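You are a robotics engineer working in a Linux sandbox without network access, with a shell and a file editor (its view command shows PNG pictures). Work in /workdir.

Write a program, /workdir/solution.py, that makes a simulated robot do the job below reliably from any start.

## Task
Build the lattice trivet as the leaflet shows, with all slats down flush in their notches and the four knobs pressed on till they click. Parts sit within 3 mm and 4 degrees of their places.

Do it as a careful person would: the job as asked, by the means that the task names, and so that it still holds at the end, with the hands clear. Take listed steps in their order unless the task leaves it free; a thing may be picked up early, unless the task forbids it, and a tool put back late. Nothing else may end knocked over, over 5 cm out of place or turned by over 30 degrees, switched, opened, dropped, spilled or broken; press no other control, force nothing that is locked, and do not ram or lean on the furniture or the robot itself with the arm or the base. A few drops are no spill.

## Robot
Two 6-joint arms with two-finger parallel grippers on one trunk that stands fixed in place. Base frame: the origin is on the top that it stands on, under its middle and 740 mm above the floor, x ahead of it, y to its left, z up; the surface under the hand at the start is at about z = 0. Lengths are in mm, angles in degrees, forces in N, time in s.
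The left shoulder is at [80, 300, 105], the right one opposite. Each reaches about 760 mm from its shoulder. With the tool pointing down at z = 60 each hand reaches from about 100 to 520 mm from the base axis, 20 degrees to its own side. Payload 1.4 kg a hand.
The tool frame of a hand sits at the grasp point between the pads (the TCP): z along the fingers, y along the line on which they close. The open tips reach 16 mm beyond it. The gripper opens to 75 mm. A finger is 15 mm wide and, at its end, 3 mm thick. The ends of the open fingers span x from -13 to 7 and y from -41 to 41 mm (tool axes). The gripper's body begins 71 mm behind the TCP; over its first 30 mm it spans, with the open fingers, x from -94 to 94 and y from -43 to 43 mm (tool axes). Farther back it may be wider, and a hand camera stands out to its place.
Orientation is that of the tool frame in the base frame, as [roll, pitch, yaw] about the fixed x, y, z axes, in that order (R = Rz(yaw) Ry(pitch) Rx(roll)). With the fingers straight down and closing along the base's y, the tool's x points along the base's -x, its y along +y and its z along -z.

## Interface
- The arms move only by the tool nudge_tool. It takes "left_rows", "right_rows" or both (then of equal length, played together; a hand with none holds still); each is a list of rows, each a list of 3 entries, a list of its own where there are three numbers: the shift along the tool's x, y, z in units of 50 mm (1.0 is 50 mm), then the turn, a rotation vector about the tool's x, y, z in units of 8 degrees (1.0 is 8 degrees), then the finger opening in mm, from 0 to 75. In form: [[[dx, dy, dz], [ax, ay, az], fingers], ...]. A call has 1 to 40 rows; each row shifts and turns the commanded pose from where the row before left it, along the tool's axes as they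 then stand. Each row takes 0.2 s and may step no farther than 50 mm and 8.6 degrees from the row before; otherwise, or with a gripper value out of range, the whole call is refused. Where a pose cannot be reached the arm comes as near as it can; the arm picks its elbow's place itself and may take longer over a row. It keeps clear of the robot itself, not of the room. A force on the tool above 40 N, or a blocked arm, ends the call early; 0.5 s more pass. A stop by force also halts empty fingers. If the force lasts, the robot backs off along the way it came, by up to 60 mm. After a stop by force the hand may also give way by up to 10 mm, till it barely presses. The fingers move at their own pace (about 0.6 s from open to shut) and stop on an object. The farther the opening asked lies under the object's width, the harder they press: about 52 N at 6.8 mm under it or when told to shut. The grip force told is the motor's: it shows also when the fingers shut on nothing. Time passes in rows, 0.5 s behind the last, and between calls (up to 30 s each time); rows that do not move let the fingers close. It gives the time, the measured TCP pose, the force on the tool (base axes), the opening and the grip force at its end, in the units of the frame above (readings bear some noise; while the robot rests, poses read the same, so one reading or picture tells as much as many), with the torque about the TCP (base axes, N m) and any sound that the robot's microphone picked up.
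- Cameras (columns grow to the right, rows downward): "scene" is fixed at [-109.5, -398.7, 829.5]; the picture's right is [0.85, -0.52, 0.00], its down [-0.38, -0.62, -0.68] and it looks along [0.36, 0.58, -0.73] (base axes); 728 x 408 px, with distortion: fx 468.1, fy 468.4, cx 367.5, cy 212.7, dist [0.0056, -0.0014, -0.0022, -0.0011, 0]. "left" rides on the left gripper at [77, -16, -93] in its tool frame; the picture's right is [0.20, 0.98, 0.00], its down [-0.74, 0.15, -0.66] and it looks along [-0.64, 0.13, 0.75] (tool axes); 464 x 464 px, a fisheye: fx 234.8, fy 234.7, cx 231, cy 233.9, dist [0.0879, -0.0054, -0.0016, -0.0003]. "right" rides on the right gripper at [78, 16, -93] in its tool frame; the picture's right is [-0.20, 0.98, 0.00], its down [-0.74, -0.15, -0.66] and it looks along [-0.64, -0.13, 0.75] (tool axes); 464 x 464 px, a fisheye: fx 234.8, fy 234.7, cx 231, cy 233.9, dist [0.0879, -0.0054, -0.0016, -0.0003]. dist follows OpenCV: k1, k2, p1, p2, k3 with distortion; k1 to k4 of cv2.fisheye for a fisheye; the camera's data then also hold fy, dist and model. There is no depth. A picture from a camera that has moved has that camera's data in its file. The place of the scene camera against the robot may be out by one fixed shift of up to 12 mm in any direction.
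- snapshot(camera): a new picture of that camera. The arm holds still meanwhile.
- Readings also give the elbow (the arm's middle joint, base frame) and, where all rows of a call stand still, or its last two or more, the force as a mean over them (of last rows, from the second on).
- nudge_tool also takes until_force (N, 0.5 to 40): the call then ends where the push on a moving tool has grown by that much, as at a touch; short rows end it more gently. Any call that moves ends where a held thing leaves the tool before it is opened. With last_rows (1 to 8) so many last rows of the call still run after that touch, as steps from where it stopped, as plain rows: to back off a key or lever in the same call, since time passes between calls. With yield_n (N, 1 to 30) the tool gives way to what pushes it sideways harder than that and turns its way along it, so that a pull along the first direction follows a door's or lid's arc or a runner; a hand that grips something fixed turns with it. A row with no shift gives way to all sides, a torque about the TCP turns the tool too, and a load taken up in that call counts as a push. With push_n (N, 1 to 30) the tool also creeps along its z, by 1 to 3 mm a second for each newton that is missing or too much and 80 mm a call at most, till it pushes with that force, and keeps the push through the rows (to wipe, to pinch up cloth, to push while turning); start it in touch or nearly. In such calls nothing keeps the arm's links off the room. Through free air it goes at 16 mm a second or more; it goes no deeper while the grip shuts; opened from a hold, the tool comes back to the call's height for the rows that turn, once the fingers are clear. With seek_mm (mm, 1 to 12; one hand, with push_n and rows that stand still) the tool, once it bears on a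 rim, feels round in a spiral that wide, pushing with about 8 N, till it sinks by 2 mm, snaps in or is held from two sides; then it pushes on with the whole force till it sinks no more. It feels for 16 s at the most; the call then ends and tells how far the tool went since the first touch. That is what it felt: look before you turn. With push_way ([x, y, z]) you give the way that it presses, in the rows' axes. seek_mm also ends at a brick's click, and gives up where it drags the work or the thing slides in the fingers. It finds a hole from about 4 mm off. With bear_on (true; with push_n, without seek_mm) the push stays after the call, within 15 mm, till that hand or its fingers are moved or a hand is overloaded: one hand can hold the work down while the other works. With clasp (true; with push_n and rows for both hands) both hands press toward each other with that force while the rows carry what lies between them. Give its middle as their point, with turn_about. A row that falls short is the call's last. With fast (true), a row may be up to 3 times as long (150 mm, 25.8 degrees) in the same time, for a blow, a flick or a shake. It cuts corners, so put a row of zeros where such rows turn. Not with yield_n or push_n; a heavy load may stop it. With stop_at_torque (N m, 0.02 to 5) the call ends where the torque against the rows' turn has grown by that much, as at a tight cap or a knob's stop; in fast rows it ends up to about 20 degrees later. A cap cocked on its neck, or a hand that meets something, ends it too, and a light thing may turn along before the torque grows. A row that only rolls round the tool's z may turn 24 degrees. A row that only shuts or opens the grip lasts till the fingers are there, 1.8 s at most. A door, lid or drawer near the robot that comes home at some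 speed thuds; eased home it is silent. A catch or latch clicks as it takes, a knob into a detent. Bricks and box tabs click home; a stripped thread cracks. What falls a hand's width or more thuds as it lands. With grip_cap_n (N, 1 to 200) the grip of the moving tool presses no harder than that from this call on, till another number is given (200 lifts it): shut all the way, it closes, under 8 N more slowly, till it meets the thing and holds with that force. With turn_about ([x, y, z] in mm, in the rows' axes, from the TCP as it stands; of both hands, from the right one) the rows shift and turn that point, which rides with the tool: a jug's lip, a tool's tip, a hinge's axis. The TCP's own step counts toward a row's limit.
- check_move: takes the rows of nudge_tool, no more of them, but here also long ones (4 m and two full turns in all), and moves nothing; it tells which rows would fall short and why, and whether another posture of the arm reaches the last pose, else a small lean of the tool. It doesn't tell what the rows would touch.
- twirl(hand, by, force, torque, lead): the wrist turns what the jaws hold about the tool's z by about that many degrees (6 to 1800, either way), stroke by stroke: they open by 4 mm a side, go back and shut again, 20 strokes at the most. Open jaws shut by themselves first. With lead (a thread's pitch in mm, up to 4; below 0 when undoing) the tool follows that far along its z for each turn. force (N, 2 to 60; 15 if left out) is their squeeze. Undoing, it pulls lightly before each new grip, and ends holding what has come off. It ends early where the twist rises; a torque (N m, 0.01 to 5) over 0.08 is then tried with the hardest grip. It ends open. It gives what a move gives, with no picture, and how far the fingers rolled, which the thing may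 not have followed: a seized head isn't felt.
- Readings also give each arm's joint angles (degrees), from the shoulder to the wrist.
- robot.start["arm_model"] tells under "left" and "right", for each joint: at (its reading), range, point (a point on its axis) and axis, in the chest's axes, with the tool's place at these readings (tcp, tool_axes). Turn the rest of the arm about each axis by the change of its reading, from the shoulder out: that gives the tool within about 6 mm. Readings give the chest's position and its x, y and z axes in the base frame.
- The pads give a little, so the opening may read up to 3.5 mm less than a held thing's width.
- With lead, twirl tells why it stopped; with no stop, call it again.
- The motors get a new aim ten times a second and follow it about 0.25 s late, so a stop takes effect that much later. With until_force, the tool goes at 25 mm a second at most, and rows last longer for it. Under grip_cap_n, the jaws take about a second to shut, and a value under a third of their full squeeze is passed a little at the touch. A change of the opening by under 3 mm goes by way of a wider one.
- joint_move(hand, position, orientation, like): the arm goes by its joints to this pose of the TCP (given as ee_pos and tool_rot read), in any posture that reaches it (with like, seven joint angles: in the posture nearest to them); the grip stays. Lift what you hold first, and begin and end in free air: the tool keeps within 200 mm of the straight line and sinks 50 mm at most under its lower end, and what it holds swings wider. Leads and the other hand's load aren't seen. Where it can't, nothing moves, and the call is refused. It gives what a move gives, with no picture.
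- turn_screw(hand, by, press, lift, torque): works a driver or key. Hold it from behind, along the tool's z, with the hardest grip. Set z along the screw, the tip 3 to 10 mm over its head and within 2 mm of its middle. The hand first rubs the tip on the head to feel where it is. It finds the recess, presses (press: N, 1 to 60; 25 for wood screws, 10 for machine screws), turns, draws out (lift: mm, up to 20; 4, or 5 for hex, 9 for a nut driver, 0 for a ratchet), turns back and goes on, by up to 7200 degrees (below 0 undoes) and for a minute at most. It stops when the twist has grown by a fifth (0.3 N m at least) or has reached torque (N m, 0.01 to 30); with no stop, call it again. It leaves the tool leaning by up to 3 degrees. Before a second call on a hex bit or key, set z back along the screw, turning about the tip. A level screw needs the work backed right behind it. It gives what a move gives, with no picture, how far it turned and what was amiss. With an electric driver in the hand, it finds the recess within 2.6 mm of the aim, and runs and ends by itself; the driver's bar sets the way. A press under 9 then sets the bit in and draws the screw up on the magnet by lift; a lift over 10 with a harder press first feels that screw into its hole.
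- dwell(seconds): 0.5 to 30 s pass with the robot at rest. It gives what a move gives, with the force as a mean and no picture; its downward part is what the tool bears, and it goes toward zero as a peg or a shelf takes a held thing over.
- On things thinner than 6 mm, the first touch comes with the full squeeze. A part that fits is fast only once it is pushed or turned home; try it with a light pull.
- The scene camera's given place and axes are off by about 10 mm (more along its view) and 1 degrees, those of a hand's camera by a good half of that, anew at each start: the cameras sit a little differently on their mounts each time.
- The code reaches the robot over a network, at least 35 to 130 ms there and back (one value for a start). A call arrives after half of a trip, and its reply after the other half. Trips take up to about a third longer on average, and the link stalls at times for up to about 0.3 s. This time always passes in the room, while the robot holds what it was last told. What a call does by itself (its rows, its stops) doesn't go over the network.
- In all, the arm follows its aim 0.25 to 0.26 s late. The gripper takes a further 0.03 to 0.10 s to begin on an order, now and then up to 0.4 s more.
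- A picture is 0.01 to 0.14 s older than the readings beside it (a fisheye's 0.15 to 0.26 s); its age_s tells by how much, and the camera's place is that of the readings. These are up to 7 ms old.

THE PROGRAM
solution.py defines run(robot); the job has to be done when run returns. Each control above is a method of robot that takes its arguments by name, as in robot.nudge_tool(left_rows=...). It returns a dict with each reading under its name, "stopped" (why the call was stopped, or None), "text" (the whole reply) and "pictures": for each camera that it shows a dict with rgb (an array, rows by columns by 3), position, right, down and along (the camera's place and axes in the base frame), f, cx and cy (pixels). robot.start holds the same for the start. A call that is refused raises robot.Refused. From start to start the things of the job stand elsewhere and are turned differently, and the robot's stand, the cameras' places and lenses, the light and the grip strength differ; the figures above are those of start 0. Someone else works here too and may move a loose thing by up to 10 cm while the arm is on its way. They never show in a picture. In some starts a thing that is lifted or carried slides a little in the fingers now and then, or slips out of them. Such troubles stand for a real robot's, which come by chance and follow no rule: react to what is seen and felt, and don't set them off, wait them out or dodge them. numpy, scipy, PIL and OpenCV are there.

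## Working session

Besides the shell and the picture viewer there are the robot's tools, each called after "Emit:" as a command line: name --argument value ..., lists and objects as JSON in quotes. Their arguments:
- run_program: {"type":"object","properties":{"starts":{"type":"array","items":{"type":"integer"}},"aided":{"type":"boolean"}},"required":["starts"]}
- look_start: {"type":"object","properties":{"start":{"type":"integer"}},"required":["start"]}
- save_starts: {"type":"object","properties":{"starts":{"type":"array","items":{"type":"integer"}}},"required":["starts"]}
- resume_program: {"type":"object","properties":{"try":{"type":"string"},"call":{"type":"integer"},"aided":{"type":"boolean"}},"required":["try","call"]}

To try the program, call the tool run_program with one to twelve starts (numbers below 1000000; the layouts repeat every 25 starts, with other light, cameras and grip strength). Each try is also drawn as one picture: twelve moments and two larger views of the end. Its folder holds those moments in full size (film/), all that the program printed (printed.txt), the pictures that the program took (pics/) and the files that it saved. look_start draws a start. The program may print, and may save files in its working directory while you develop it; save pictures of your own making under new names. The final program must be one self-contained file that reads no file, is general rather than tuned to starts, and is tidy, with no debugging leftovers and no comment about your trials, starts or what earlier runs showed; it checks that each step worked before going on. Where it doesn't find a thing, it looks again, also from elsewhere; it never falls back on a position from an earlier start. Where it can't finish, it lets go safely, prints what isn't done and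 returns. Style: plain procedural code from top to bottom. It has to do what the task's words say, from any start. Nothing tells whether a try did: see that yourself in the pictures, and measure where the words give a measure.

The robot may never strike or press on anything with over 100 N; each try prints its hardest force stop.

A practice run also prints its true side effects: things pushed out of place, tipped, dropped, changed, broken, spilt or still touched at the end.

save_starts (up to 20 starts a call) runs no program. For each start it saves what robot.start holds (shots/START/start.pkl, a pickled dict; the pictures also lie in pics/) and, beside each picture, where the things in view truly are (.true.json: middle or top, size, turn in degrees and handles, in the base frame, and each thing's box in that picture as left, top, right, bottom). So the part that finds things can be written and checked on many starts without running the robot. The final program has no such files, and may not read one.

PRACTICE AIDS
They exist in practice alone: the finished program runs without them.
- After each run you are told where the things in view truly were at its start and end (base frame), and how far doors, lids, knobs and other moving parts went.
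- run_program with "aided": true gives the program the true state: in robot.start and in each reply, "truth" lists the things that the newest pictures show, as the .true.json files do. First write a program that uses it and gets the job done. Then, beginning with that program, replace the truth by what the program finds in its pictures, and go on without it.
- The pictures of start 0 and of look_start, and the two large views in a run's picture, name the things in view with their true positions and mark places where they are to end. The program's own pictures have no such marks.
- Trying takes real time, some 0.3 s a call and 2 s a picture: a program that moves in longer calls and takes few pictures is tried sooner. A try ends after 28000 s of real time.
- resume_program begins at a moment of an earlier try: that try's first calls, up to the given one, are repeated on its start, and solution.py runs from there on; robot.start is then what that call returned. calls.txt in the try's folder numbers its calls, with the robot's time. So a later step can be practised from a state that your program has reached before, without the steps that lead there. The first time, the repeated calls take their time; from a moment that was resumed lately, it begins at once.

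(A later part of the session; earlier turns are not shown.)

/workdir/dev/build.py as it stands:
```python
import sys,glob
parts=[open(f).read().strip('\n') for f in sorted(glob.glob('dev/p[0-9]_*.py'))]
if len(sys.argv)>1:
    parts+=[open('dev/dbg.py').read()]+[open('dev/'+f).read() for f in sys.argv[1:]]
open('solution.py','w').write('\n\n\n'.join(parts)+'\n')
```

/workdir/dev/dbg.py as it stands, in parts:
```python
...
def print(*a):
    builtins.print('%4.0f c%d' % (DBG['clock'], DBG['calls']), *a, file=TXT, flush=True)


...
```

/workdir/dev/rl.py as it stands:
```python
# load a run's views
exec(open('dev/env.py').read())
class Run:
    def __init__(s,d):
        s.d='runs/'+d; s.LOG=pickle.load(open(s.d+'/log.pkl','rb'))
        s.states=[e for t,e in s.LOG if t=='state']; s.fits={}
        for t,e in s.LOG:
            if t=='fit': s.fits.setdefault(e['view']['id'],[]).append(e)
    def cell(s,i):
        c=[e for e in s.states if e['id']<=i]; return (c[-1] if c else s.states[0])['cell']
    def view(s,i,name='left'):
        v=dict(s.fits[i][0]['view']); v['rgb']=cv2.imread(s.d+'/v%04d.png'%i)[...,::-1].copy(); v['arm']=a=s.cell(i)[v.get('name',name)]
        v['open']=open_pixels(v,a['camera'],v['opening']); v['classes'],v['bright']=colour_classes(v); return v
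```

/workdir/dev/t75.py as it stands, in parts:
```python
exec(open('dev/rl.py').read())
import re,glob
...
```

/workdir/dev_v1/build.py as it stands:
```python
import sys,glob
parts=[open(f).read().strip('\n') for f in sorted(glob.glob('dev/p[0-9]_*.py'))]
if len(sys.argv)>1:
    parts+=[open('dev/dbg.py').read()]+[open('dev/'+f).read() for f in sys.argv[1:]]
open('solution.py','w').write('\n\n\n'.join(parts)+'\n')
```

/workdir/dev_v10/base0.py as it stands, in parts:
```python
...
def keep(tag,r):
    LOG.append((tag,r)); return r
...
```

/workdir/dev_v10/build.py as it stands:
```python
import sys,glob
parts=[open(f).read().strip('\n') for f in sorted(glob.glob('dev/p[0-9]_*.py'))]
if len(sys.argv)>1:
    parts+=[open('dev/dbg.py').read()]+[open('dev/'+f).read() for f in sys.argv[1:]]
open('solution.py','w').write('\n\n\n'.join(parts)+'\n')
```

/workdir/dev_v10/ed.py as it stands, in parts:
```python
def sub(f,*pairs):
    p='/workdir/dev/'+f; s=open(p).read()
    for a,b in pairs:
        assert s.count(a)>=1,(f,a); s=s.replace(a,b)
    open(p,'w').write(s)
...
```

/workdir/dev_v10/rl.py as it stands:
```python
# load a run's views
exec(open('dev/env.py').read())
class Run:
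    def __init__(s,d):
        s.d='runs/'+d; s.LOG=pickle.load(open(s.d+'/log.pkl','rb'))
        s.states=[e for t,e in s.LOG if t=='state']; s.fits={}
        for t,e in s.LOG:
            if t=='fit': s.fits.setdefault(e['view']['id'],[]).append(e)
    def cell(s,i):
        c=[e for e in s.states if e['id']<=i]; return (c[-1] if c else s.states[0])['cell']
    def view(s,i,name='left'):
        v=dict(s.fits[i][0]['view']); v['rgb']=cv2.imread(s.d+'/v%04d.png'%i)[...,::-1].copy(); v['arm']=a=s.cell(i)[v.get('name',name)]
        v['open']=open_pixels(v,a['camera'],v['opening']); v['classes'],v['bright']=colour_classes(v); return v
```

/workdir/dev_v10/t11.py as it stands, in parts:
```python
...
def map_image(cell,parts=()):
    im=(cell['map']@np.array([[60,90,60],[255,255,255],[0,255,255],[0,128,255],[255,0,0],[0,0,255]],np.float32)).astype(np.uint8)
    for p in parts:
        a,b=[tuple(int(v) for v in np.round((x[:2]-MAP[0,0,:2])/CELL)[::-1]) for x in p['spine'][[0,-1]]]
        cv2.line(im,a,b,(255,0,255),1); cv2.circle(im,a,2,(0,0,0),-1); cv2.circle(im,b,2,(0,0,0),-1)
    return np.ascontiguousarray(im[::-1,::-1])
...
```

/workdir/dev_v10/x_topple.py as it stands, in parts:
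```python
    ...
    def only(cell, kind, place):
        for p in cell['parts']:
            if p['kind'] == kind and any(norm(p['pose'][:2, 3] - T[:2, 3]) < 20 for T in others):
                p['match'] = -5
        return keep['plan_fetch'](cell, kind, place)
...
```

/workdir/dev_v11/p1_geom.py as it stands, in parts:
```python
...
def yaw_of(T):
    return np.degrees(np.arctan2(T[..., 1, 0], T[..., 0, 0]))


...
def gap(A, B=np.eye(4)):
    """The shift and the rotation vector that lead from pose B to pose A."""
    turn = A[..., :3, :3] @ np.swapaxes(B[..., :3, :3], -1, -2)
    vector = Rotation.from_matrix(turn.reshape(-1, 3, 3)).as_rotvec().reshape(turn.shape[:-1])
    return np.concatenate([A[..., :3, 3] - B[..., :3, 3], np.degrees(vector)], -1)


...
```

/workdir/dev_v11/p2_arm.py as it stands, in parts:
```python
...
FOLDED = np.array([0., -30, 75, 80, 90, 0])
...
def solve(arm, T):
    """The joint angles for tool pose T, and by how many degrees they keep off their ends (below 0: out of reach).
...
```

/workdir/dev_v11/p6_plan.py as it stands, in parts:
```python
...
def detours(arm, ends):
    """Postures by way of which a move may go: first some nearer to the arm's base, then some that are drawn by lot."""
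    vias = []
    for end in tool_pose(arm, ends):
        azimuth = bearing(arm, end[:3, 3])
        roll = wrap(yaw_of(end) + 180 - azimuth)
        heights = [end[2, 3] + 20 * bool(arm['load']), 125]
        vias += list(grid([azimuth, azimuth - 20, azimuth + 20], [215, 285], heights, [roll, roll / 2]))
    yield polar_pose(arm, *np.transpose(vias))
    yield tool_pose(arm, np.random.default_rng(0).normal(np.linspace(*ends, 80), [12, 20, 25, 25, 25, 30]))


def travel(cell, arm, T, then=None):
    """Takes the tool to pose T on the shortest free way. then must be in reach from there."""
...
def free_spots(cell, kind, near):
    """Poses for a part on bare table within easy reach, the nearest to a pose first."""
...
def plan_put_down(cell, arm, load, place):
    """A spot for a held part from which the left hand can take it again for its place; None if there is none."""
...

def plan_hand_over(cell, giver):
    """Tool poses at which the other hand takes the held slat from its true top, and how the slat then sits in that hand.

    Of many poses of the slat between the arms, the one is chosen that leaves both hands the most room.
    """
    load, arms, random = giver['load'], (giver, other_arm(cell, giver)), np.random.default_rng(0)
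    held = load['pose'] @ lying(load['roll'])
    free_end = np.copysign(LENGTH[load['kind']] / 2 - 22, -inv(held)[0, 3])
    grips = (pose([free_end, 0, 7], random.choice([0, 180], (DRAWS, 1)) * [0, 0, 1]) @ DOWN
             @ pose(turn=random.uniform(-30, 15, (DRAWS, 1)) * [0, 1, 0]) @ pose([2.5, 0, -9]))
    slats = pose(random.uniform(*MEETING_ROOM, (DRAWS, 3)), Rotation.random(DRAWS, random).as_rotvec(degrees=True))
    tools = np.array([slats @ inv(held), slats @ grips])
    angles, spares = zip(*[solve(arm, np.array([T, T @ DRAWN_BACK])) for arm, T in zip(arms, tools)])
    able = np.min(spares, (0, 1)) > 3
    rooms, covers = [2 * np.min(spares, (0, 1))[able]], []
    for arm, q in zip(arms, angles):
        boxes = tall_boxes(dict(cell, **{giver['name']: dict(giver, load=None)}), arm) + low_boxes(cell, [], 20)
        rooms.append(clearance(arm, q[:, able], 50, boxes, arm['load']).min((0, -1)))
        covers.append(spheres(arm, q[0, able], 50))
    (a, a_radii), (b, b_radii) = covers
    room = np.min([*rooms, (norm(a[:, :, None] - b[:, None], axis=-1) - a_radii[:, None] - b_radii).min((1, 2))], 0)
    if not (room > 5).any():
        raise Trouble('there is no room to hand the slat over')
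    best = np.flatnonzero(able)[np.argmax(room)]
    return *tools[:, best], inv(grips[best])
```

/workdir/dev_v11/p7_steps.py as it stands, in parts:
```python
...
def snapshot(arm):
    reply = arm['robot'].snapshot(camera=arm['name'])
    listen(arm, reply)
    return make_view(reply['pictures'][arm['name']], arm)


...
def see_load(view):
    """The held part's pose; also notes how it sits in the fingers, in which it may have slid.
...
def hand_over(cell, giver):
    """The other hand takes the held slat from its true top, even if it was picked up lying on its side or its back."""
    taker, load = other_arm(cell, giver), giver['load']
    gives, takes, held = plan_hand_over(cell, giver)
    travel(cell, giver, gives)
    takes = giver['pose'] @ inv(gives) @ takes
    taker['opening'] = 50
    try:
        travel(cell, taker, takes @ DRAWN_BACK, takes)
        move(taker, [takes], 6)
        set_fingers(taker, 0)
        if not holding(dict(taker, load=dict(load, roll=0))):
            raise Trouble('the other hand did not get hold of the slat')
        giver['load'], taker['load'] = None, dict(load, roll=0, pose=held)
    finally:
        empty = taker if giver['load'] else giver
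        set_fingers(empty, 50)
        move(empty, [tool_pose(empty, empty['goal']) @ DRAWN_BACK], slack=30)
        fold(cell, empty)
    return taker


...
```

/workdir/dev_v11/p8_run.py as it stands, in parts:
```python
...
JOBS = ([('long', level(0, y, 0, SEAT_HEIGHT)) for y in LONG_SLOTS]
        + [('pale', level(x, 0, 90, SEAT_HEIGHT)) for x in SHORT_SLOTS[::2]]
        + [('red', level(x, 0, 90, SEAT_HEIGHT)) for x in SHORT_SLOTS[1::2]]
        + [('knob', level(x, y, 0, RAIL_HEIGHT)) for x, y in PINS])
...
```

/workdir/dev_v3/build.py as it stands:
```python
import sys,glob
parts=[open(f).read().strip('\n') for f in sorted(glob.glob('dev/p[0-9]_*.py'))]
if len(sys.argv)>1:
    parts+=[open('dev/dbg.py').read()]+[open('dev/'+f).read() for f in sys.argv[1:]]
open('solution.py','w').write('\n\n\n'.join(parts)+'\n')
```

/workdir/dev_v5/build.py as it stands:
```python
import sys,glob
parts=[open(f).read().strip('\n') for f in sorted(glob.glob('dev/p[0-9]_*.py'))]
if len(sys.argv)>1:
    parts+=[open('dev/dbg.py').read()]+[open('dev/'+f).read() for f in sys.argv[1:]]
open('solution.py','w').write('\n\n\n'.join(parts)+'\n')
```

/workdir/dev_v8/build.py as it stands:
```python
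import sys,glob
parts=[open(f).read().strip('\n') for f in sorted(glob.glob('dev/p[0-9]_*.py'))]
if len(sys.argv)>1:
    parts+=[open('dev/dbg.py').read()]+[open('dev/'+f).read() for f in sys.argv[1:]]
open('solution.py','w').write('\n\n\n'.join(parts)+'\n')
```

```bash
cd /workdir; export OMP_NUM_THREADS=1 OPENBLAS_NUM_THREADS=1; python3 - <<'E'
import sys; sys.path.insert(0,'/workdir/dev'); from ed import *
sub('p7_steps.py',
('''    travel(cell, giver, gives)
    takes = giver['pose'] @ inv(gives) @ takes
''','''    grip = inv(gives @ load['pose']) @ takes
    travel(cell, giver, gives)
    with suppress(Trouble):
        see_load(snapshot(giver))
    takes = giver['pose'] @ load['pose'] @ grip
'''))
E
cat dev/x_topple.py; cat dev/x_all.py
```

```text
DBG['limit'] = 700


def main(robot):
    G = globals()
    cell = set_up(robot)
    arm = cell['left']
    survey(cell, arm)
    rg = np.random.default_rng(int(abs(arm['errors']).sum() * 1e4))
    kind = ['long', 'long', 'pale', 'red'][rg.integers(4)]
    roll = [90, 180, 270][rg.integers(3)]
    place = [p for k, p in JOBS if k == kind][0]
    print('STAGE', kind, roll)
    survey(cell, cell['right'])
    fetch(cell, kind, place)
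    keep = {k: G[k] for k in ('holding', 'see_load', 'paint', 'plan_fetch')}
    spots = []
    G['holding'], G['see_load'] = lambda arm: bool(arm['load']) and 5 < arm['width'] < 23, lambda view: None
    G['paint'] = lambda cell, kind, T, there: (spots.append(T), keep['paint'](cell, kind, T, there))
    arm['load']['roll'] = roll
    arm['load']['pose'] = arm['load']['pose'] @ pose([0, 0, 4 * (roll != 180)])
    put_down(cell, hand_over(cell, arm), place)
    G.update(keep)
    spot = spots[-1]
    cell['fallen'].add(kind)
    print('STAGED', place_text(spot))
    others = [p['pose'] for p in cell['parts'] if p['kind'] == kind and norm(p['pose'][:2, 3] - spot[:2, 3]) > 15]

    def only(cell, kind, place):
        for p in cell['parts']:
            if p['kind'] == kind and any(norm(p['pose'][:2, 3] - T[:2, 3]) < 20 for T in others):
                p['match'] = -5
        return keep['plan_fetch'](cell, kind, place)
    G['plan_fetch'] = only
    build(cell, kind, place)
    free_hands(cell, place)
    for arm in (cell['left'], cell['right']):
        withdraw(cell, arm)
DBG['limit'] = 1700
```

```bash
cd /workdir; export OMP_NUM_THREADS=1 OPENBLAS_NUM_THREADS=1; python3 - <<'E'
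s=open('dev/x_topple.py').read()
s=s.replace("def only(cell, kind, place):","def only(cell, kind, place, parts):").replace("for p in cell['parts']:\n            if","for p in parts:\n            if").replace("return keep['plan_fetch'](cell, kind, place)","return keep['plan_fetch'](cell, kind, place, parts)").replace("DBG['limit'] = 700","DBG['limit'] = 420")
open('dev/x_topple.py','w').write(s)
E
python3 dev/build.py x_topple.py; python3 -c "import ast;ast.parse(open('solution.py').read())"; timeout 100 python3 dev/fake.py 5 1 '' x_topple.py | cut -c1-300; grep "STAGE\|MEET\|HANDED\|Error\|BUILT" /tmp/fake/5_1/log.txt | cut -c1-120
```

```text
layout 5  done 1/13 clock 206 pics 30 cpu 24 | 
  47 c31 STAGE long 90
  94 c62 MEET [243.12  57.03 195.36] [ 0.06 -0.85 -0.53] [285.    -2.61 296.53] [ 0.8   0.33 -0.5 ]
 118 c73 HANDED to right 11.3
 118 c73 MEET [ 398.44 -161.22  180.87] [ 0.57  0.59 -0.58] [327.32  35.07 217.45] [ 0.75 -0.06 -0.66]
 142 c84 HANDED to left 11.3
 159 c91 STAGED (429,540,63)
 198 c116 BUILT long
```

Emit:
run_program --starts '[900,901,905,908,913,916,918,922]' --aided true

```text
start 900: the program ran to its end; ended at 308 s after 149 calls; force stops 0; side effects: none; picture: runs/039_start900/film.png
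truly, at the start (base frame, mm): trivet frame middle [246.0, 233.0, 18.0], turned -95.0 degrees; long slat middle [111.0, 503.0, 10.0], turned -90.0 degrees; long slat middle [175.0, 542.0, 10.0], turned -104.0 degrees; long slat middle [259.0, 546.0, 10.0], turned -80.0 degrees; long slat middle [313.0, 512.0, 10.0], turned -90.0 degrees; short slat middle [238.0, -76.0, 10.0], turned -3.0 degrees; short slat middle [272.0, 66.0, 10.0], turned 6.0 degrees; short slat middle [272.0, 12.0, 10.0], turned -1.0 degrees; short slat middle [272.0, -138.0, 10.0], turned -4.0 degrees; short slat middle [258.0, -28.0, 10.0], turned -5.0 degrees; corner knob middle [435.0, 531.0, 11.0], turned 125.0 degrees; corner knob middle [434.0, 429.0, 11.0], turned 57.0 degrees; corner knob middle [359.0, 482.0, 11.0], turned 67.0 degrees; corner knob middle [349.0, 429.0, 11.0], turned 111.0 degrees; tall glass middle [618.0, -279.0, 75.0], turned -70.0 degrees; art brush middle [627.0, -261.0, 125.0], turned 25.0 degrees
truly, at the end (base frame, mm): trivet frame middle [246.0, 233.0, 18.0], turned -95.0 degrees; long slat middle [111.0, 503.0, 10.0], turned -90.0 degrees; long slat middle [175.0, 542.0, 10.0], turned -104.0 degrees; long slat middle [259.0, 546.0, 10.0], turned -80.0 degrees; long slat middle [313.0, 512.0, 10.0], turned -90.0 degrees; short slat middle [238.0, 157.0, 18.0], turned 175.0 degrees; short slat middle [272.0, 66.0, 10.0], turned 6.0 degrees; short slat middle [272.0, 12.0, 10.0], turned -1.0 degrees; short slat middle [272.0, -138.0, 10.0], turned -4.0 degrees; short slat middle [258.0, -28.0, 10.0], turned -5.0 degrees; corner knob middle [435.0, 531.0, 11.0], turned 125.0 degrees; corner knob middle [434.0, 429.0, 11.0], turned 57.0 degrees; corner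 knob middle [359.0, 482.0, 11.0], turned 67.0 degrees; corner knob middle [349.0, 429.0, 11.0], turned 111.0 degrees

start 901: the program ran to its end; ended at 369 s after 186 calls; force stops 0; side effects: none; picture: runs/039_start901/film.png
truly, at the start (base frame, mm): trivet frame middle [322.0, 195.0, 18.0], turned -137.0 degrees; long slat middle [394.0, 498.0, 10.0], turned -157.0 degrees; long slat middle [508.0, 470.0, 10.0], turned -126.0 degrees; long slat middle [530.0, 378.0, 10.0], turned -132.0 degrees; long slat middle [600.0, 384.0, 10.0], turned -131.0 degrees; short slat middle [108.0, 6.0, 10.0], turned -43.0 degrees; short slat middle [219.0, 68.0, 10.0], turned -48.0 degrees; short slat middle [208.0, 34.0, 10.0], turned -45.0 degrees; short slat middle [170.0, -158.0, 10.0], turned -40.0 degrees; short slat middle [214.0, -39.0, 10.0], turned -52.0 degrees; corner knob middle [712.0, 337.0, 11.0], turned 34.0 degrees; corner knob middle [613.0, 330.0, 11.0], turned 47.0 degrees; corner knob middle [583.0, 291.0, 11.0], turned 44.0 degrees; corner knob middle [548.0, 235.0, 11.0], turned 52.0 degrees; art brush middle [258.0, -416.0, 125.0], turned -20.0 degrees; art brush middle [261.0, -429.0, 126.0], turned -17.0 degrees
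truly, at the end (base frame, mm): trivet frame middle [322.0, 194.0, 18.0], turned -137.0 degrees; long slat middle [360.0, 155.0, 18.0], turned -137.0 degrees; long slat middle [508.0, 470.0, 10.0], turned -126.0 degrees; long slat middle [530.0, 378.0, 10.0], turned -132.0 degrees; long slat middle [600.0, 384.0, 10.0], turned -131.0 degrees; short slat middle [108.0, 6.0, 10.0], turned -43.0 degrees; short slat middle [219.0, 68.0, 10.0], turned -48.0 degrees; short slat middle [208.0, 34.0, 10.0], turned -45.0 degrees; short slat middle [170.0, -158.0, 10.0], turned -40.0 degrees; short slat middle [214.0, -39.0, 10.0], turned -52.0 degrees; corner knob middle [712.0, 337.0, 11.0], turned 34.0 degrees; corner knob middle [613.0, 330.0, 11.0], turned 47.0 degrees; corner knob middle [583.0, 291.0, 11.0], turned 44.0 degrees; corner knob middle [548.0, 235.0, 11.0], turned 52.0 degrees; art brush middle [258.0, -416.0, 125.0], turned -20.0 degrees; art brush middle [261.0, -429.0, 126.0], turned -17.0 degrees

start 905: the program ran to its end; ended at 330 s after 169 calls; force stops 0; side effects: none; picture: runs/039_start905/film.png
truly, at the start (base frame, mm): trivet frame middle [283.0, 131.0, 18.0], turned -81.0 degrees; long slat middle [146.0, 410.0, 10.0], turned -96.0 degrees; long slat middle [196.0, 429.0, 10.0], turned -86.0 degrees; long slat middle [270.0, 439.0, 10.0], turned -96.0 degrees; long slat middle [328.0, 423.0, 10.0], turned -89.0 degrees; short slat middle [269.0, -165.0, 10.0], turned 0.0 degrees; short slat middle [252.0, -40.0, 10.0], turned -5.0 degrees; short slat middle [270.0, -86.0, 10.0], turned 2.0 degrees; short slat middle [350.0, -249.0, 10.0], turned 1.0 degrees; short slat middle [230.0, -127.0, 10.0],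 turned 1.0 degrees; corner knob middle [469.0, 444.0, 11.0], turned 99.0 degrees; corner knob middle [431.0, 409.0, 11.0], turned 92.0 degrees; corner knob middle [366.0, 367.0, 11.0], turned 76.0 degrees; corner knob middle [366.0, 304.0, 11.0], turned 98.0 degrees; art brush middle [627.0, -361.0, 125.0], turned 25.0 degrees; tall glass middle [618.0, -379.0, 75.0], turned -70.0 degrees
truly, at the end (base frame, mm): trivet frame middle [283.0, 131.0, 18.0], turned -81.0 degrees; long slat middle [146.0, 410.0, 10.0], turned -96.0 degrees; long slat middle [196.0, 429.0, 10.0], turned -86.0 degrees; long slat middle [270.0, 439.0, 10.0], turned -96.0 degrees; long slat middle [328.0, 423.0, 10.0], turned -89.0 degrees; short slat middle [269.0, -165.0, 10.0], turned 0.0 degrees; short slat middle [278.0, 169.0, 18.0], turned 9.0 degrees; short slat middle [270.0, -86.0, 10.0], turned 2.0 degrees; short slat middle [350.0, -249.0, 10.0], turned 1.0 degrees; short slat middle [230.0, -127.0, 10.0], turned 1.0 degrees; corner knob middle [469.0, 444.0, 11.0], turned 99.0 degrees; corner knob middle [431.0, 409.0, 11.0], turned 92.0 degrees; corner knob middle [366.0, 367.0, 11.0], turned 76.0 degrees; corner knob middle [366.0, 304.0, 11.0], turned 98.0 degrees; leaflet middle [540.0, 119.0, 133.0], turned -92.0 degrees

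start 908: the program ran to its end; ended at 377 s after 184 calls; force stops 0; side effects: none; picture: runs/039_start908/film.png
truly, at the start (base frame, mm): trivet frame middle [254.0, 177.0, 18.0], turned -96.0 degrees; long slat middle [177.0, 462.0, 10.0], turned -99.0 degrees; long slat middle [237.0, 465.0, 10.0], turned -89.0 degrees; long slat middle [280.0, 475.0, 10.0], turned -87.0 degrees; long slat middle [326.0, 471.0, 10.0], turned -88.0 degrees; short slat middle [276.0, -112.0, 10.0], turned -6.0 degrees; short slat middle [208.0, 12.0, 10.0], turned -4.0 degrees; short slat middle [264.0, -30.0, 10.0], turned -3.0 degrees; short slat middle [265.0, -194.0, 10.0], turned -4.0 degrees; short slat middle [273.0, -73.0, 10.0], turned 0.0 degrees; corner knob middle [380.0, 504.0, 11.0], turned 86.0 degrees; corner knob middle [415.0, 380.0, 11.0], turned 114.0 degrees; corner knob middle [390.0, 424.0, 11.0], turned 90.0 degrees; corner knob middle [409.0, 311.0, 11.0], turned 125.0 degrees; art brush middle [627.0, -311.0, 125.0], turned 25.0 degrees; tall glass middle [618.0, -329.0, 75.0], turned -70.0 degrees
truly, at the end (base frame, mm): trivet frame middle [254.0, 177.0, 18.0], turned -96.0 degrees; long slat middle [308.0, 171.0, 18.0], turned 84.0 degrees; long slat middle [237.0, 465.0, 10.0], turned -89.0 degrees; long slat middle [280.0, 475.0, 10.0], turned -87.0 degrees; long slat middle [326.0, 471.0, 10.0], turned -88.0 degrees; short slat middle [276.0, -112.0, 10.0], turned -6.0 degrees; short slat middle [208.0, 12.0, 10.0], turned -4.0 degrees; short slat middle [264.0, -30.0, 10.0], turned -3.0 degrees; short slat middle [265.0, -194.0, 10.0], turned -4.0 degrees; short slat middle [273.0, -73.0, 10.0], turned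 0.0 degrees; corner knob middle [380.0, 504.0, 11.0], turned 86.0 degrees; corner knob middle [415.0, 380.0, 11.0], turned 114.0 degrees; corner knob middle [390.0, 424.0, 11.0], turned 90.0 degrees; corner knob middle [409.0, 311.0, 11.0], turned 125.0 degrees; leaflet middle [557.0, 255.0, 133.0], turned -88.0 degrees; art brush middle [627.0, -311.0, 125.0], turned 25.0 degrees

start 913: the program ran to its end; ended at 383 s after 186 calls; force stops 0; side effects: none; picture: runs/039_start913/film.png
truly, at the start (base frame, mm): trivet frame middle [335.0, 194.0, 18.0], turned -127.0 degrees; long slat middle [457.0, 491.0, 10.0], turned -104.0 degrees; long slat middle [531.0, 416.0, 10.0], turned -135.0 degrees; long slat middle [549.0, 384.0, 10.0], turned -136.0 degrees; long slat middle [612.0, 381.0, 10.0], turned -139.0 degrees; short slat middle [103.0, 10.0, 10.0], turned -46.0 degrees; short slat middle [237.0, 53.0, 10.0], turned -43.0 degrees; short slat middle [223.0, 15.0, 10.0], turned -44.0 degrees; short slat middle [149.0, -149.0, 10.0], turned -73.0 degrees; short slat middle [190.0, -23.0, 10.0], turned -45.0 degrees; corner knob middle [728.0, 277.0, 11.0], turned 59.0 degrees; corner knob middle [642.0, 297.0, 11.0], turned 52.0 degrees; corner knob middle [646.0, 217.0, 11.0], turned 12.0 degrees; corner knob middle [546.0, 162.0, 11.0], turned 31.0 degrees; art brush middle [258.0, -416.0, 125.0], turned -20.0 degrees; art brush middle [261.0, -429.0, 126.0], turned -17.0 degrees
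truly, at the end (base frame, mm): trivet frame middle [283.0, 215.0, 18.0], turned -126.0 degrees; long slat middle [457.0, 491.0, 10.0], turned -104.0 degrees; long slat middle [531.0, 416.0, 10.0], turned -135.0 degrees; long slat middle [549.0, 384.0, 10.0], turned -136.0 degrees; long slat middle [612.0, 381.0, 10.0], turned -139.0 degrees; short slat middle [103.0, 10.0, 10.0], turned -46.0 degrees; short slat middle [260.0, 185.0, 18.0], turned -36.0 degrees; short slat middle [223.0, 15.0, 10.0], turned -44.0 degrees; short slat middle [149.0, -149.0, 10.0], turned -73.0 degrees; short slat middle [190.0, -23.0, 10.0], turned -45.0 degrees; corner knob middle [728.0, 277.0, 11.0], turned 59.0 degrees; corner knob middle [642.0, 297.0, 11.0], turned 52.0 degrees; corner knob middle [646.0, 217.0, 11.0], turned 12.0 degrees; corner knob middle [546.0, 162.0, 11.0], turned 31.0 degrees; art brush middle [258.0, -416.0, 125.0], turned -20.0 degrees; art brush middle [261.0, -429.0, 126.0], turned -17.0 degrees

start 916: the program ran to its end; ended at 215 s after 105 calls; force stops 0; side effects: tv short4 is still touched; picture: runs/039_start916/film.png
truly, at the start (base frame, mm): trivet frame middle [365.0, 179.0, 18.0], turned -133.0 degrees; long slat middle [490.0, 438.0, 10.0], turned -131.0 degrees; long slat middle [390.0, 461.0, 10.0], turned -137.0 degrees; long slat middle [543.0, 390.0, 10.0], turned -144.0 degrees; long slat middle [606.0, 357.0, 10.0], turned -134.0 degrees; short slat middle [217.0, -106.0, 10.0], turned -41.0 degrees; short slat middle [256.0, 46.0, 10.0], turned -44.0 degrees; short slat middle [229.0, 13.0, 10.0], turned -47.0 degrees; short slat middle [169.0, -157.0, 10.0], turned -57.0 degrees; short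 slat middle [175.0, 9.0, 10.0], turned -51.0 degrees; corner knob middle [684.0, 375.0, 11.0], turned 40.0 degrees; corner knob middle [638.0, 330.0, 11.0], turned 38.0 degrees; corner knob middle [581.0, 277.0, 11.0], turned 32.0 degrees; corner knob middle [557.0, 243.0, 11.0], turned 53.0 degrees; art brush middle [258.0, -416.0, 125.0], turned -20.0 degrees; art brush middle [261.0, -429.0, 126.0], turned -17.0 degrees
truly, at the end (base frame, mm): trivet frame middle [365.0, 179.0, 18.0], turned -133.0 degrees; long slat middle [490.0, 438.0, 10.0], turned -131.0 degrees; long slat middle [390.0, 461.0, 10.0], turned -137.0 degrees; long slat middle [543.0, 390.0, 10.0], turned -144.0 degrees; long slat middle [606.0, 357.0, 10.0], turned -134.0 degrees; short slat middle [217.0, -106.0, 10.0], turned -41.0 degrees; short slat middle [256.0, 46.0, 10.0], turned -44.0 degrees; short slat middle [229.0, 13.0, 10.0], turned -47.0 degrees; short slat middle [169.0, -157.0, 10.0], turned -57.0 degrees; short slat middle [130.0, 28.0, 68.0], turned 134.0 degrees; corner knob middle [684.0, 375.0, 11.0], turned 40.0 degrees; corner knob middle [638.0, 330.0, 11.0], turned 38.0 degrees; corner knob middle [581.0, 277.0, 11.0], turned 32.0 degrees; corner knob middle [557.0, 243.0, 11.0], turned 53.0 degrees; tall glass middle [240.0, -422.0, 75.0], turned -115.0 degrees; art brush middle [258.0, -416.0, 125.0], turned -20.0 degrees

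start 918: the program ran to its end; ended at 346 s after 170 calls; force stops 0; side effects: none; picture: runs/039_start918/film.png
truly, at the start (base frame, mm): trivet frame middle [245.0, 128.0, 18.0], turned -86.0 degrees; long slat middle [162.0, 442.0, 10.0], turned -96.0 degrees; long slat middle [219.0, 427.0, 10.0], turned -93.0 degrees; long slat middle [266.0, 436.0, 10.0], turned -90.0 degrees; long slat middle [302.0, 439.0, 10.0], turned -90.0 degrees; short slat middle [304.0, -176.0, 10.0], turned 2.0 degrees; short slat middle [273.0, -38.0, 10.0], turned 5.0 degrees; short slat middle [290.0, -90.0, 10.0], turned -1.0 degrees; short slat middle [175.0, -225.0, 10.0], turned 0.0 degrees; short slat middle [308.0, -131.0, 10.0], turned -6.0 degrees; corner knob middle [382.0, 482.0, 11.0], turned 90.0 degrees; corner knob middle [406.0, 401.0, 11.0], turned 108.0 degrees; corner knob middle [352.0, 360.0, 11.0], turned 107.0 degrees; corner knob middle [401.0, 281.0, 11.0], turned 113.0 degrees; art brush middle [627.0, -361.0, 125.0], turned 25.0 degrees; tall glass middle [618.0, -379.0, 75.0], turned -70.0 degrees
truly, at the end (base frame, mm): trivet frame middle [245.0, 128.0, 18.0], turned -86.0 degrees; long slat middle [191.0, 124.0, 18.0], turned 94.0 degrees; long slat middle [219.0, 427.0, 10.0], turned -93.0 degrees; long slat middle [266.0, 436.0, 10.0], turned -90.0 degrees; long slat middle [302.0, 439.0, 10.0], turned -90.0 degrees; short slat middle [304.0, -176.0, 10.0], turned 2.0 degrees; short slat middle [273.0, -38.0, 10.0], turned 5.0 degrees; short slat middle [290.0, -90.0, 10.0], turned -1.0 degrees; short slat middle [175.0, -225.0, 10.0], turned 0.0 degrees; short slat middle [308.0, -131.0, 10.0], turned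 -6.0 degrees; corner knob middle [382.0, 482.0, 11.0], turned 90.0 degrees; corner knob middle [406.0, 401.0, 11.0], turned 108.0 degrees; corner knob middle [352.0, 360.0, 11.0], turned 107.0 degrees; corner knob middle [401.0, 281.0, 11.0], turned 113.0 degrees

start 922: the program ran to its end; ended at 101 s after 55 calls; force stops 0; side effects: none; picture: runs/039_start922/film.png
truly, at the start (base frame, mm): trivet frame middle [343.0, 202.0, 18.0], turned -131.0 degrees; long slat middle [380.0, 481.0, 10.0], turned -118.0 degrees; long slat middle [527.0, 424.0, 10.0], turned -137.0 degrees; long slat middle [485.0, 455.0, 10.0], turned -137.0 degrees; long slat middle [575.0, 408.0, 10.0], turned -129.0 degrees; short slat middle [147.0, -14.0, 10.0], turned -48.0 degrees; short slat middle [210.0, 93.0, 10.0], turned -48.0 degrees; short slat middle [234.0, 10.0, 10.0], turned -43.0 degrees; short slat middle [132.0, -89.0, 10.0], turned -63.0 degrees; short slat middle [185.0, 6.0, 10.0], turned -49.0 degrees; corner knob middle [713.0, 313.0, 11.0], turned 57.0 degrees; corner knob middle [504.0, 268.0, 11.0], turned 55.0 degrees; corner knob middle [581.0, 308.0, 11.0], turned 8.0 degrees; corner knob middle [542.0, 239.0, 11.0], turned 31.0 degrees; art brush middle [258.0, -416.0, 125.0], turned -20.0 degrees; art brush middle [261.0, -429.0, 126.0], turned -17.0 degrees
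truly, at the end (base frame, mm): trivet frame middle [343.0, 202.0, 18.0], turned -131.0 degrees; long slat middle [383.0, 566.0, 10.0], turned -118.0 degrees; long slat middle [527.0, 424.0, 10.0], turned -137.0 degrees; long slat middle [485.0, 455.0, 10.0], turned -137.0 degrees; long slat middle [575.0, 408.0, 10.0], turned -129.0 degrees; short slat middle [147.0, -14.0, 10.0], turned -48.0 degrees; short slat middle [210.0, 93.0, 10.0], turned -48.0 degrees; short slat middle [234.0, 10.0, 10.0], turned -43.0 degrees; short slat middle [132.0, -89.0, 10.0], turned -63.0 degrees; short slat middle [185.0, 6.0, 10.0], turned -49.0 degrees; corner knob middle [713.0, 313.0, 11.0], turned 57.0 degrees; corner knob middle [504.0, 268.0, 11.0], turned 55.0 degrees; corner knob middle [581.0, 308.0, 11.0], turned 8.0 degrees; corner knob middle [542.0, 239.0, 11.0], turned 31.0 degrees; art brush middle [258.0, -416.0, 125.0], turned -20.0 degrees; art brush middle [261.0, -429.0, 126.0], turned -17.0 degrees
```

```bash
cd /workdir; export OMP_NUM_THREADS=1 OPENBLAS_NUM_THREADS=1; python3 dev/build.py; for d in runs/039_*; do echo "== $d"; grep "STAGE\|MEET\|HANDED\|part:\|BUILT\|Error\|Trouble\|Lost\|HANGS" $d/log.txt | cut -c1-100 | head -14; sed -n '/STAGED/,$p' $d/log.txt | sed -n '/MEET/,/HANDED/p' | grep LOAD | cut -c1-90; done
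```

```text
== runs/039_start900
  50 c31 STAGE pale 180
 112 c62   HANGS [-37.84  -0.04  27.95   0.04  -0.34   0.23]
 112 c62 MEET [244.54 -22.3  237.45] [ 0.21 -0.98 -0.01] [354.89 -21.89 259.05] [0.16 0.98 0.08]
 141 c73 HANDED to right 11.3
 160 c80 STAGED (260,-92,-3)
 202 c100   HANGS [78.61 -0.28 20.5   0.03  4.41  0.02]
 202 c100 MEET [269.42  12.17 288.83] [ 0.04 -0.99  0.16] [349.88 -35.1  160.99] [ 0.1   0.92 -0.38]
 231 c111 HANDED to right 11.8
 274 c129   HANGS [-36.88  -0.29  29.     0.07   7.12  -0.3 ]
 299 c145 BUILT pale
 210 c103    LOAD [79.52 -0.5  19.78  0.37  3.71 -0.21]
== runs/039_start901
  47 c31 STAGE long 180
 102 c59   HANGS [-23.36   0.09  26.01   0.15   1.32  -0.36]
 102 c59 MEET [243.73 -86.47 189.2 ] [-0.19 -0.98  0.01] [ 352.24 -124.76  231.37] [0.49 0.87 0.1 ]
 136 c70 HANDED to right 11.5
 136 c70 MEET [ 425.26 -107.63  235.13] [ 0.76 -0.09 -0.64] [275.05  10.25 155.77] [ 0.81 -0.15 -0.5
 163 c81 HANDED to left 11.3
 181 c88 STAGED (292,362,45)
 202 c100   HANGS [-102.05   -0.1    21.15    0.1    -5.07   -0.44]
 202 c100 MEET [303.23 -56.65 207.17] [-0.06 -1.    0.08] [122.9  -74.31 302.02] [ 0.1   0.99 -0.1 ]
 231 c111 HANDED to right 11.3
 231 c111 MEET [422.55 -58.77 240.69] [ 0.58  0.27 -0.77] [306.05  99.   169.8 ] [ 0.74  0.05 -0.67]
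 260 c122 HANDED to left 11.5
 294 c138   HANGS [-21.36   0.27  22.67  -0.16   0.44  -0.3 ]
 361 c182 BUILT long
 210 c103    LOAD [-101.56    0.09   20.14    0.09   -4.79   -0.43]
 239 c114    LOAD [100.32  -0.17  26.57   0.02   7.48   0.04]
== runs/039_start905
  48 c31 STAGE red 90
 106 c62   HANGS [-40.74  -0.39  27.62   0.18   0.41   0.19]
 106 c62 MEET [234.86  70.01 181.83] [ 0.09 -0.89 -0.46] [275.59   7.05 275.48] [ 0.8   0.33 -0.5 ]
 133 c73 HANDED to right 19.0
 133 c73 MEET [ 389.87 -138.17  185.36] [ 0.57  0.59 -0.58] [335.89  12.02 212.96] [ 0.75 -0.06 -0.6
 157 c84 HANDED to left 19.2
 184 c95 STAGED (452,500,-3)
 203 c107   HANGS [-83.82  -0.2   19.64  -0.    -5.89  -0.01]
 203 c107 MEET [364.13 -32.68 189.24] [ 0.52 -0.85 -0.08] [ 239.27 -142.29  164.22] [ 0.38  0.36 -0.
 233 c119 HANDED to right 11.4
 237 c122 MEET [335.05 -96.95 196.07] [ 0.8   0.42 -0.42] [342.33  66.8  214.69] [ 0.75 -0.41 -0.51]
 262 c133 HANDED to left 11.3
 297 c149   HANGS [-37.74  -0.61  26.66  -0.03  -0.97  -0.01]
 323 c165 BUILT red
 214 c111    LOAD [-82.05   0.12  17.79  -0.02  -5.69  -0.06]
 243 c125    LOAD [  80.08   -0.02   23.22  -32.55   -0.07 -176.6 ]
== runs/039_start908
  50 c31 STAGE long 270
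 110 c62   HANGS [-23.73  -0.27  23.87   0.46   0.21  -0.29]
 110 c62 MEET [322.96  36.1  233.3 ] [ 0.93 -0.22 -0.3 ] [288.07 -67.57 157.75] [ 0.02  0.85 -0.53]
 144 c74 HANDED to right 19.5
 148 c77 MEET [ 359.48 -232.23  233.32] [ 0.84 -0.01 -0.54] [410.45 -31.31 175.47] [ 0.76 -0.48 -0.4
 174 c88 HANDED to left 18.7
 211 c105 STAGED (122,532,135)
 232 c117   HANGS [-102.25    0.32   21.45   -0.02   -3.99   -0.23]
 232 c117 MEET [276.62  -6.58 157.75] [ 0.23 -0.63 -0.74] [ 428.92 -104.98  250.27] [ 0.62  0.68 -0.
 261 c129 HANDED to right 11.4
 261 c129 MEET [ 397.9  -159.1   181.06] [ 0.67  0.39 -0.64] [327.32  35.07 217.45] [ 0.75 -0.06 -0.
 285 c140 HANDED to left 11.4
 330 c160   HANGS [-19.62   0.16  21.72   0.14   0.81  -0.21]
 367 c180 BUILT long
 242 c121    LOAD [-102.45    0.09   22.19    0.03   -3.43   -0.51]
 265 c132    LOAD [103.98  -0.07  19.66  -0.23   2.04   0.16]
== runs/039_start913
  51 c31 STAGE red 180
 108 c59   HANGS [-39.34  -0.2   26.57  -0.01  -0.35   0.47]
 108 c59 MEET [326.32  47.77 252.26] [ 0.16 -0.99  0.04] [211.42   5.11 245.68] [-0.07  1.   -0.03]
 139 c70 HANDED to right 11.7
 139 c70 MEET [341.55 -97.57 192.03] [ 0.86  0.17 -0.49] [342.33  66.8  214.69] [ 0.75 -0.41 -0.51]
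 167 c81 HANDED to left 11.4
 190 c91 STAGED (261,431,63)
 211 c103   HANGS [-81.31  -0.23  21.74  -0.02  -3.69   0.24]
 211 c103 MEET [340.8   19.93 248.34] [ 0.02 -1.    0.07] [182.54 -13.29 219.31] [ 0.09  0.99 -0.05]
 244 c115 HANDED to right 11.4
 244 c115 MEET [341.83 -98.27 191.77] [ 0.84  0.26 -0.47] [342.33  66.8  214.69] [ 0.75 -0.41 -0.51]
 272 c126 HANDED to left 11.3
 307 c142   HANGS [-39.41  -0.46  27.51   0.12  -0.96   0.9 ]
 312 c146 red part: the frame has been moved
 222 c107    LOAD [-81.23  -0.71  21.01   0.01  -3.94   0.33]
 252 c118    LOAD [  76.48    0.07   19.68  -14.46    0.   -179.37]
== runs/039_start916
  48 c31 STAGE pale 180
 105 c59   HANGS [-38.19  -0.06  28.06   0.04   0.15  -0.16]
 105 c59 MEET [324.93  49.05 252.26] [ 0.17 -0.98  0.04] [211.42   5.11 245.68] [-0.07  1.   -0.03]
 135 c70 HANDED to right 11.1
 154 c77 STAGED (132,113,-99)
 182 c91   HANGS [75.96  0.28 21.2   0.1   5.94  0.21]
 182 c91 MEET [271.25  12.4  286.72] [ 0.05 -0.99  0.14] [349.88 -35.1  160.99] [ 0.1   0.92 -0.38]
 210 c102 HANDED to right 11.3
 215 c105 pale part: there is no room to hand the slat over
 215 c105 pale part: there is no room to hand the slat over
 215 c105 pale part: there is no room to hand the slat over
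 215 c105 pale part: there is no room to hand the slat over
 215 c105 pale part: there is no room to hand the slat over
 215 c105 pale part: there is no room to hand the slat over
 190 c94    LOAD [75.75  0.06 21.27  0.05  5.38  0.  ]
== runs/039_start918
  48 c31 STAGE long 180
 107 c62   HANGS [-21.85  -0.01  20.29   0.07   0.8    0.16]
 107 c62 MEET [239.27 -78.63 224.64] [-0.27 -0.96  0.02] [211.02 -83.2  345.77] [ 0.29  0.95 -0.14]
 135 c73 HANDED to right 11.2
 135 c73 MEET [ 398.08 -159.99  181.03] [ 0.63  0.47 -0.62] [327.32  35.07 217.45] [ 0.75 -0.06 -0.6
 161 c84 HANDED to left 11.6
 180 c91 STAGED (459,321,3)
 200 c103   HANGS [-104.06    0.2    20.1    -0.03   -4.16   -0.14]
 200 c103 MEET [363.08  20.6  253.17] [ 0.01 -1.    0.07] [158.11 -15.77 214.6 ] [ 0.09  0.99 -0.05]
 234 c115 HANDED to right 11.3
 234 c115 MEET [ 341.98 -123.01  188.2 ] [ 0.84  0.26 -0.47] [342.18  91.54 218.26] [ 0.75 -0.41 -0.
 261 c126 HANDED to left 11.2
 261 c126 long part: there is no free way
 298 c142   HANGS [-22.71   0.03  22.69  -0.15  -5.42  -0.01]
 213 c107    LOAD [-103.8     0.24   21.59   -0.06   -2.56    0.01]
 242 c118    LOAD [ 107.65    0.35   12.51  -17.12    0.03 -178.92]
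== runs/039_start922
  49 c31 STAGE long 270
    raise Trouble('the %s part has gone' % kind)
<run_path>.Trouble: the long part has gone
```

```bash
cd /workdir; export OMP_NUM_THREADS=1 OPENBLAS_NUM_THREADS=1; cat > dev/t76.py <<'E'
exec(open('dev/rl.py').read())
import inspect as I, time
r=Run('039_start916'); cell=r.states[-1]['cell']; print(r.states[-1]['id'])
L,R=cell['left'],cell['right']
if not R['load']:
    gives,takes,held=plan_hand_over(cell,L); R['load']=dict(L['load'],roll=0,pose=held); L['load']=None; L['goal']=FOLDED; R['goal']=solve(R,takes)[0]; R['pose']=takes
print(gap(R['load']['pose']).round(1))
src=open('dev/p6_plan.py').read(); src=src[src.index('def plan_hand_over'):].replace('default_rng(0)','default_rng(SEED)').replace("    if not (room > 5)","    print(SEED,able.sum(),np.sort(room)[-3:].round(1))\n    if not (room > 5)")
exec(src)
for SEED in range(6):
    t=time.time()
    try: plan_hand_over(cell,R)
    except Trouble: pass
print(time.time()-t)
sp=free_spots(cell,'pale',R['pose']); print(len(sp),[(s[:2,3].round().tolist(),round(yaw_of(s))) for s in sp[:8]])
print(plan_put_down(cell,R,R['load'],JOBS[4][1]))
E
python3 dev/t76.py
```

```text
105
[-70.4   0.2 -29.5  -0.3 147.   -0.1]
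0 232 [-16.8 -16.2 -16.1]
1 262 [-16.3 -16.  -15.2]
2 257 [-16.2 -15.4 -14.1]
3 264 [-15.8 -15.6 -14.7]
4 277 [-14.9 -13.8 -13.6]
5 273 [-16.4 -15.9 -14.8]
0.27184510231018066Traceback (most recent call last):
  File "/workdir/dev/t76.py", line 15, in <module>
    sp=free_spots(cell,'pale',R['pose']); print(len(sp),[(s[:2,3].round().tolist(),round(yaw_of(s))) for s in sp[:8]])
  File "dev/p6_plan.py", line 234, in free_spots
    bare = (cell['map'][..., CHANNEL['table']] > .6) & ~footprint(cell['frame'], FRAME_LENGTH / 2, FRAME_WIDTH / 2)
            ~~~~^^^^^^^
KeyError: 'map'
```

```bash
cd /workdir; sed -n '/ 210 c102 HANDED/,$p' runs/039_start916/log.txt | cut -c1-170 | head -14; ls runs/039_start916 | tr '\n' ' '; grep -n "m%04d" -B3 -A3 dev/dbg.py | head -30
```

```text
 210 c102 HANDED to right 11.3
 215 c104    move 18 z84 miss [ 0.92 -0.19 -0.41  0.19 -0.    0.03] F [-0.4, -1.8, 0.8] w 11.0
 215 c105    parts l(505,450,50)0.46 l(555,398,38)0.45 l(405,472,42)0.44 p(225,-108,140)0.97 p(238,12,135)0.77 r(175,-162,123)1.02 r(268,50,135)0.66 k(590,278,0)0.93 k(64
 215 c105       fit v105 n372 hits 15 share 0.41 [ 0.15 -0.12  0.23 -0.    0.26  0.13]
 215 c105       fit v105 n357 hits 16 share 0.94 [ 0.44  0.19 -0.31 -0.02 -0.21 -0.23]
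 215 c105    LOAD [-75.13  -0.5   13.67  -0.05  33.04   0.23]
 215 c105 plan_hand_over TROUBLE there is no room to hand the slat over
 215 c105 hand_over TROUBLE there is no room to hand the slat over
 215 c105 put_down TROUBLE there is no room to hand the slat over
 215 c105 pale part: there is no room to hand the slat over
 215 c105 plan_hand_over TROUBLE there is no room to hand the slat over
 215 c105 hand_over TROUBLE there is no room to hand the slat over
 215 c105 put_down TROUBLE there is no room to hand the slat over
 215 c105 pale part: there is no room to hand the slat over
calls.txt film film.png log.pkl log.txt m0031.png m0048.png m0053.png m0073.png m0077.png m0082.png m0085.png m0105.png pics printed.txt solution.py v0007.png v0010.png v0013.png v0016.png v0019.png v0022.png v0025.png v0028.png v0031.png v0036.png v0039.png v0042.png v0045.png v0048.png v0053.png v0055.png v0059.png v0062.png v0073.png v0082.png v0085.png v0087.png v0091.png v0094.png v0105.png 102-    for p in cell['parts']:
103-        a, b = [tuple(int(v) for v in np.round((x[:2] - MAP[0, 0, :2]) / CELL)[::-1]) for x in apply(p['pose'], [[-LENGTH[p['kind']] / 2, 0, 0], [LENGTH[p['kind']] / 2, 0, 0]])]
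104-        cv2.line(im, a, b, (255, 0, 255), 1)
105:    cv2.imwrite('m%04d.png' % DBG['calls'], im[::-1, ::-1])
106-
107-
108-traced('follow', _follow)
```

```bash
cd /workdir; python3 dev/show.py 039_start916 94 105; cat dev/show.py | head -20
```

```text
# show.py RUN id id ... : overlays of the fits
exec(open('dev/env.py').read())
d=sys.argv[1]; LOG=pickle.load(open('runs/%s/log.pkl'%d,'rb')); ims=[]
sc=2 if len(sys.argv)<=6 else 1
for i in map(int,sys.argv[2:]):
    rgb=cv2.imread('runs/%s/v%04d.png'%(d,i))[...,::-1]; im=draw({'rgb':rgb},[],sc); k=0
    for tag,e in LOG:
        if tag=='fit' and e['view']['id']==i:
            im=draw(None,project(e['view'],apply(e['T'],e['pts'].astype(float)))[::2 if sc==1 else 1],sc,[(0,255,255),(255,255,0),(255,0,255),(0,255,0),(0,0,255)][k%5],im); k+=1
    ims.append(im)
mont(ims,2 if sc==2 else 4,'dev/a.png',1,sys.argv[2:])
```

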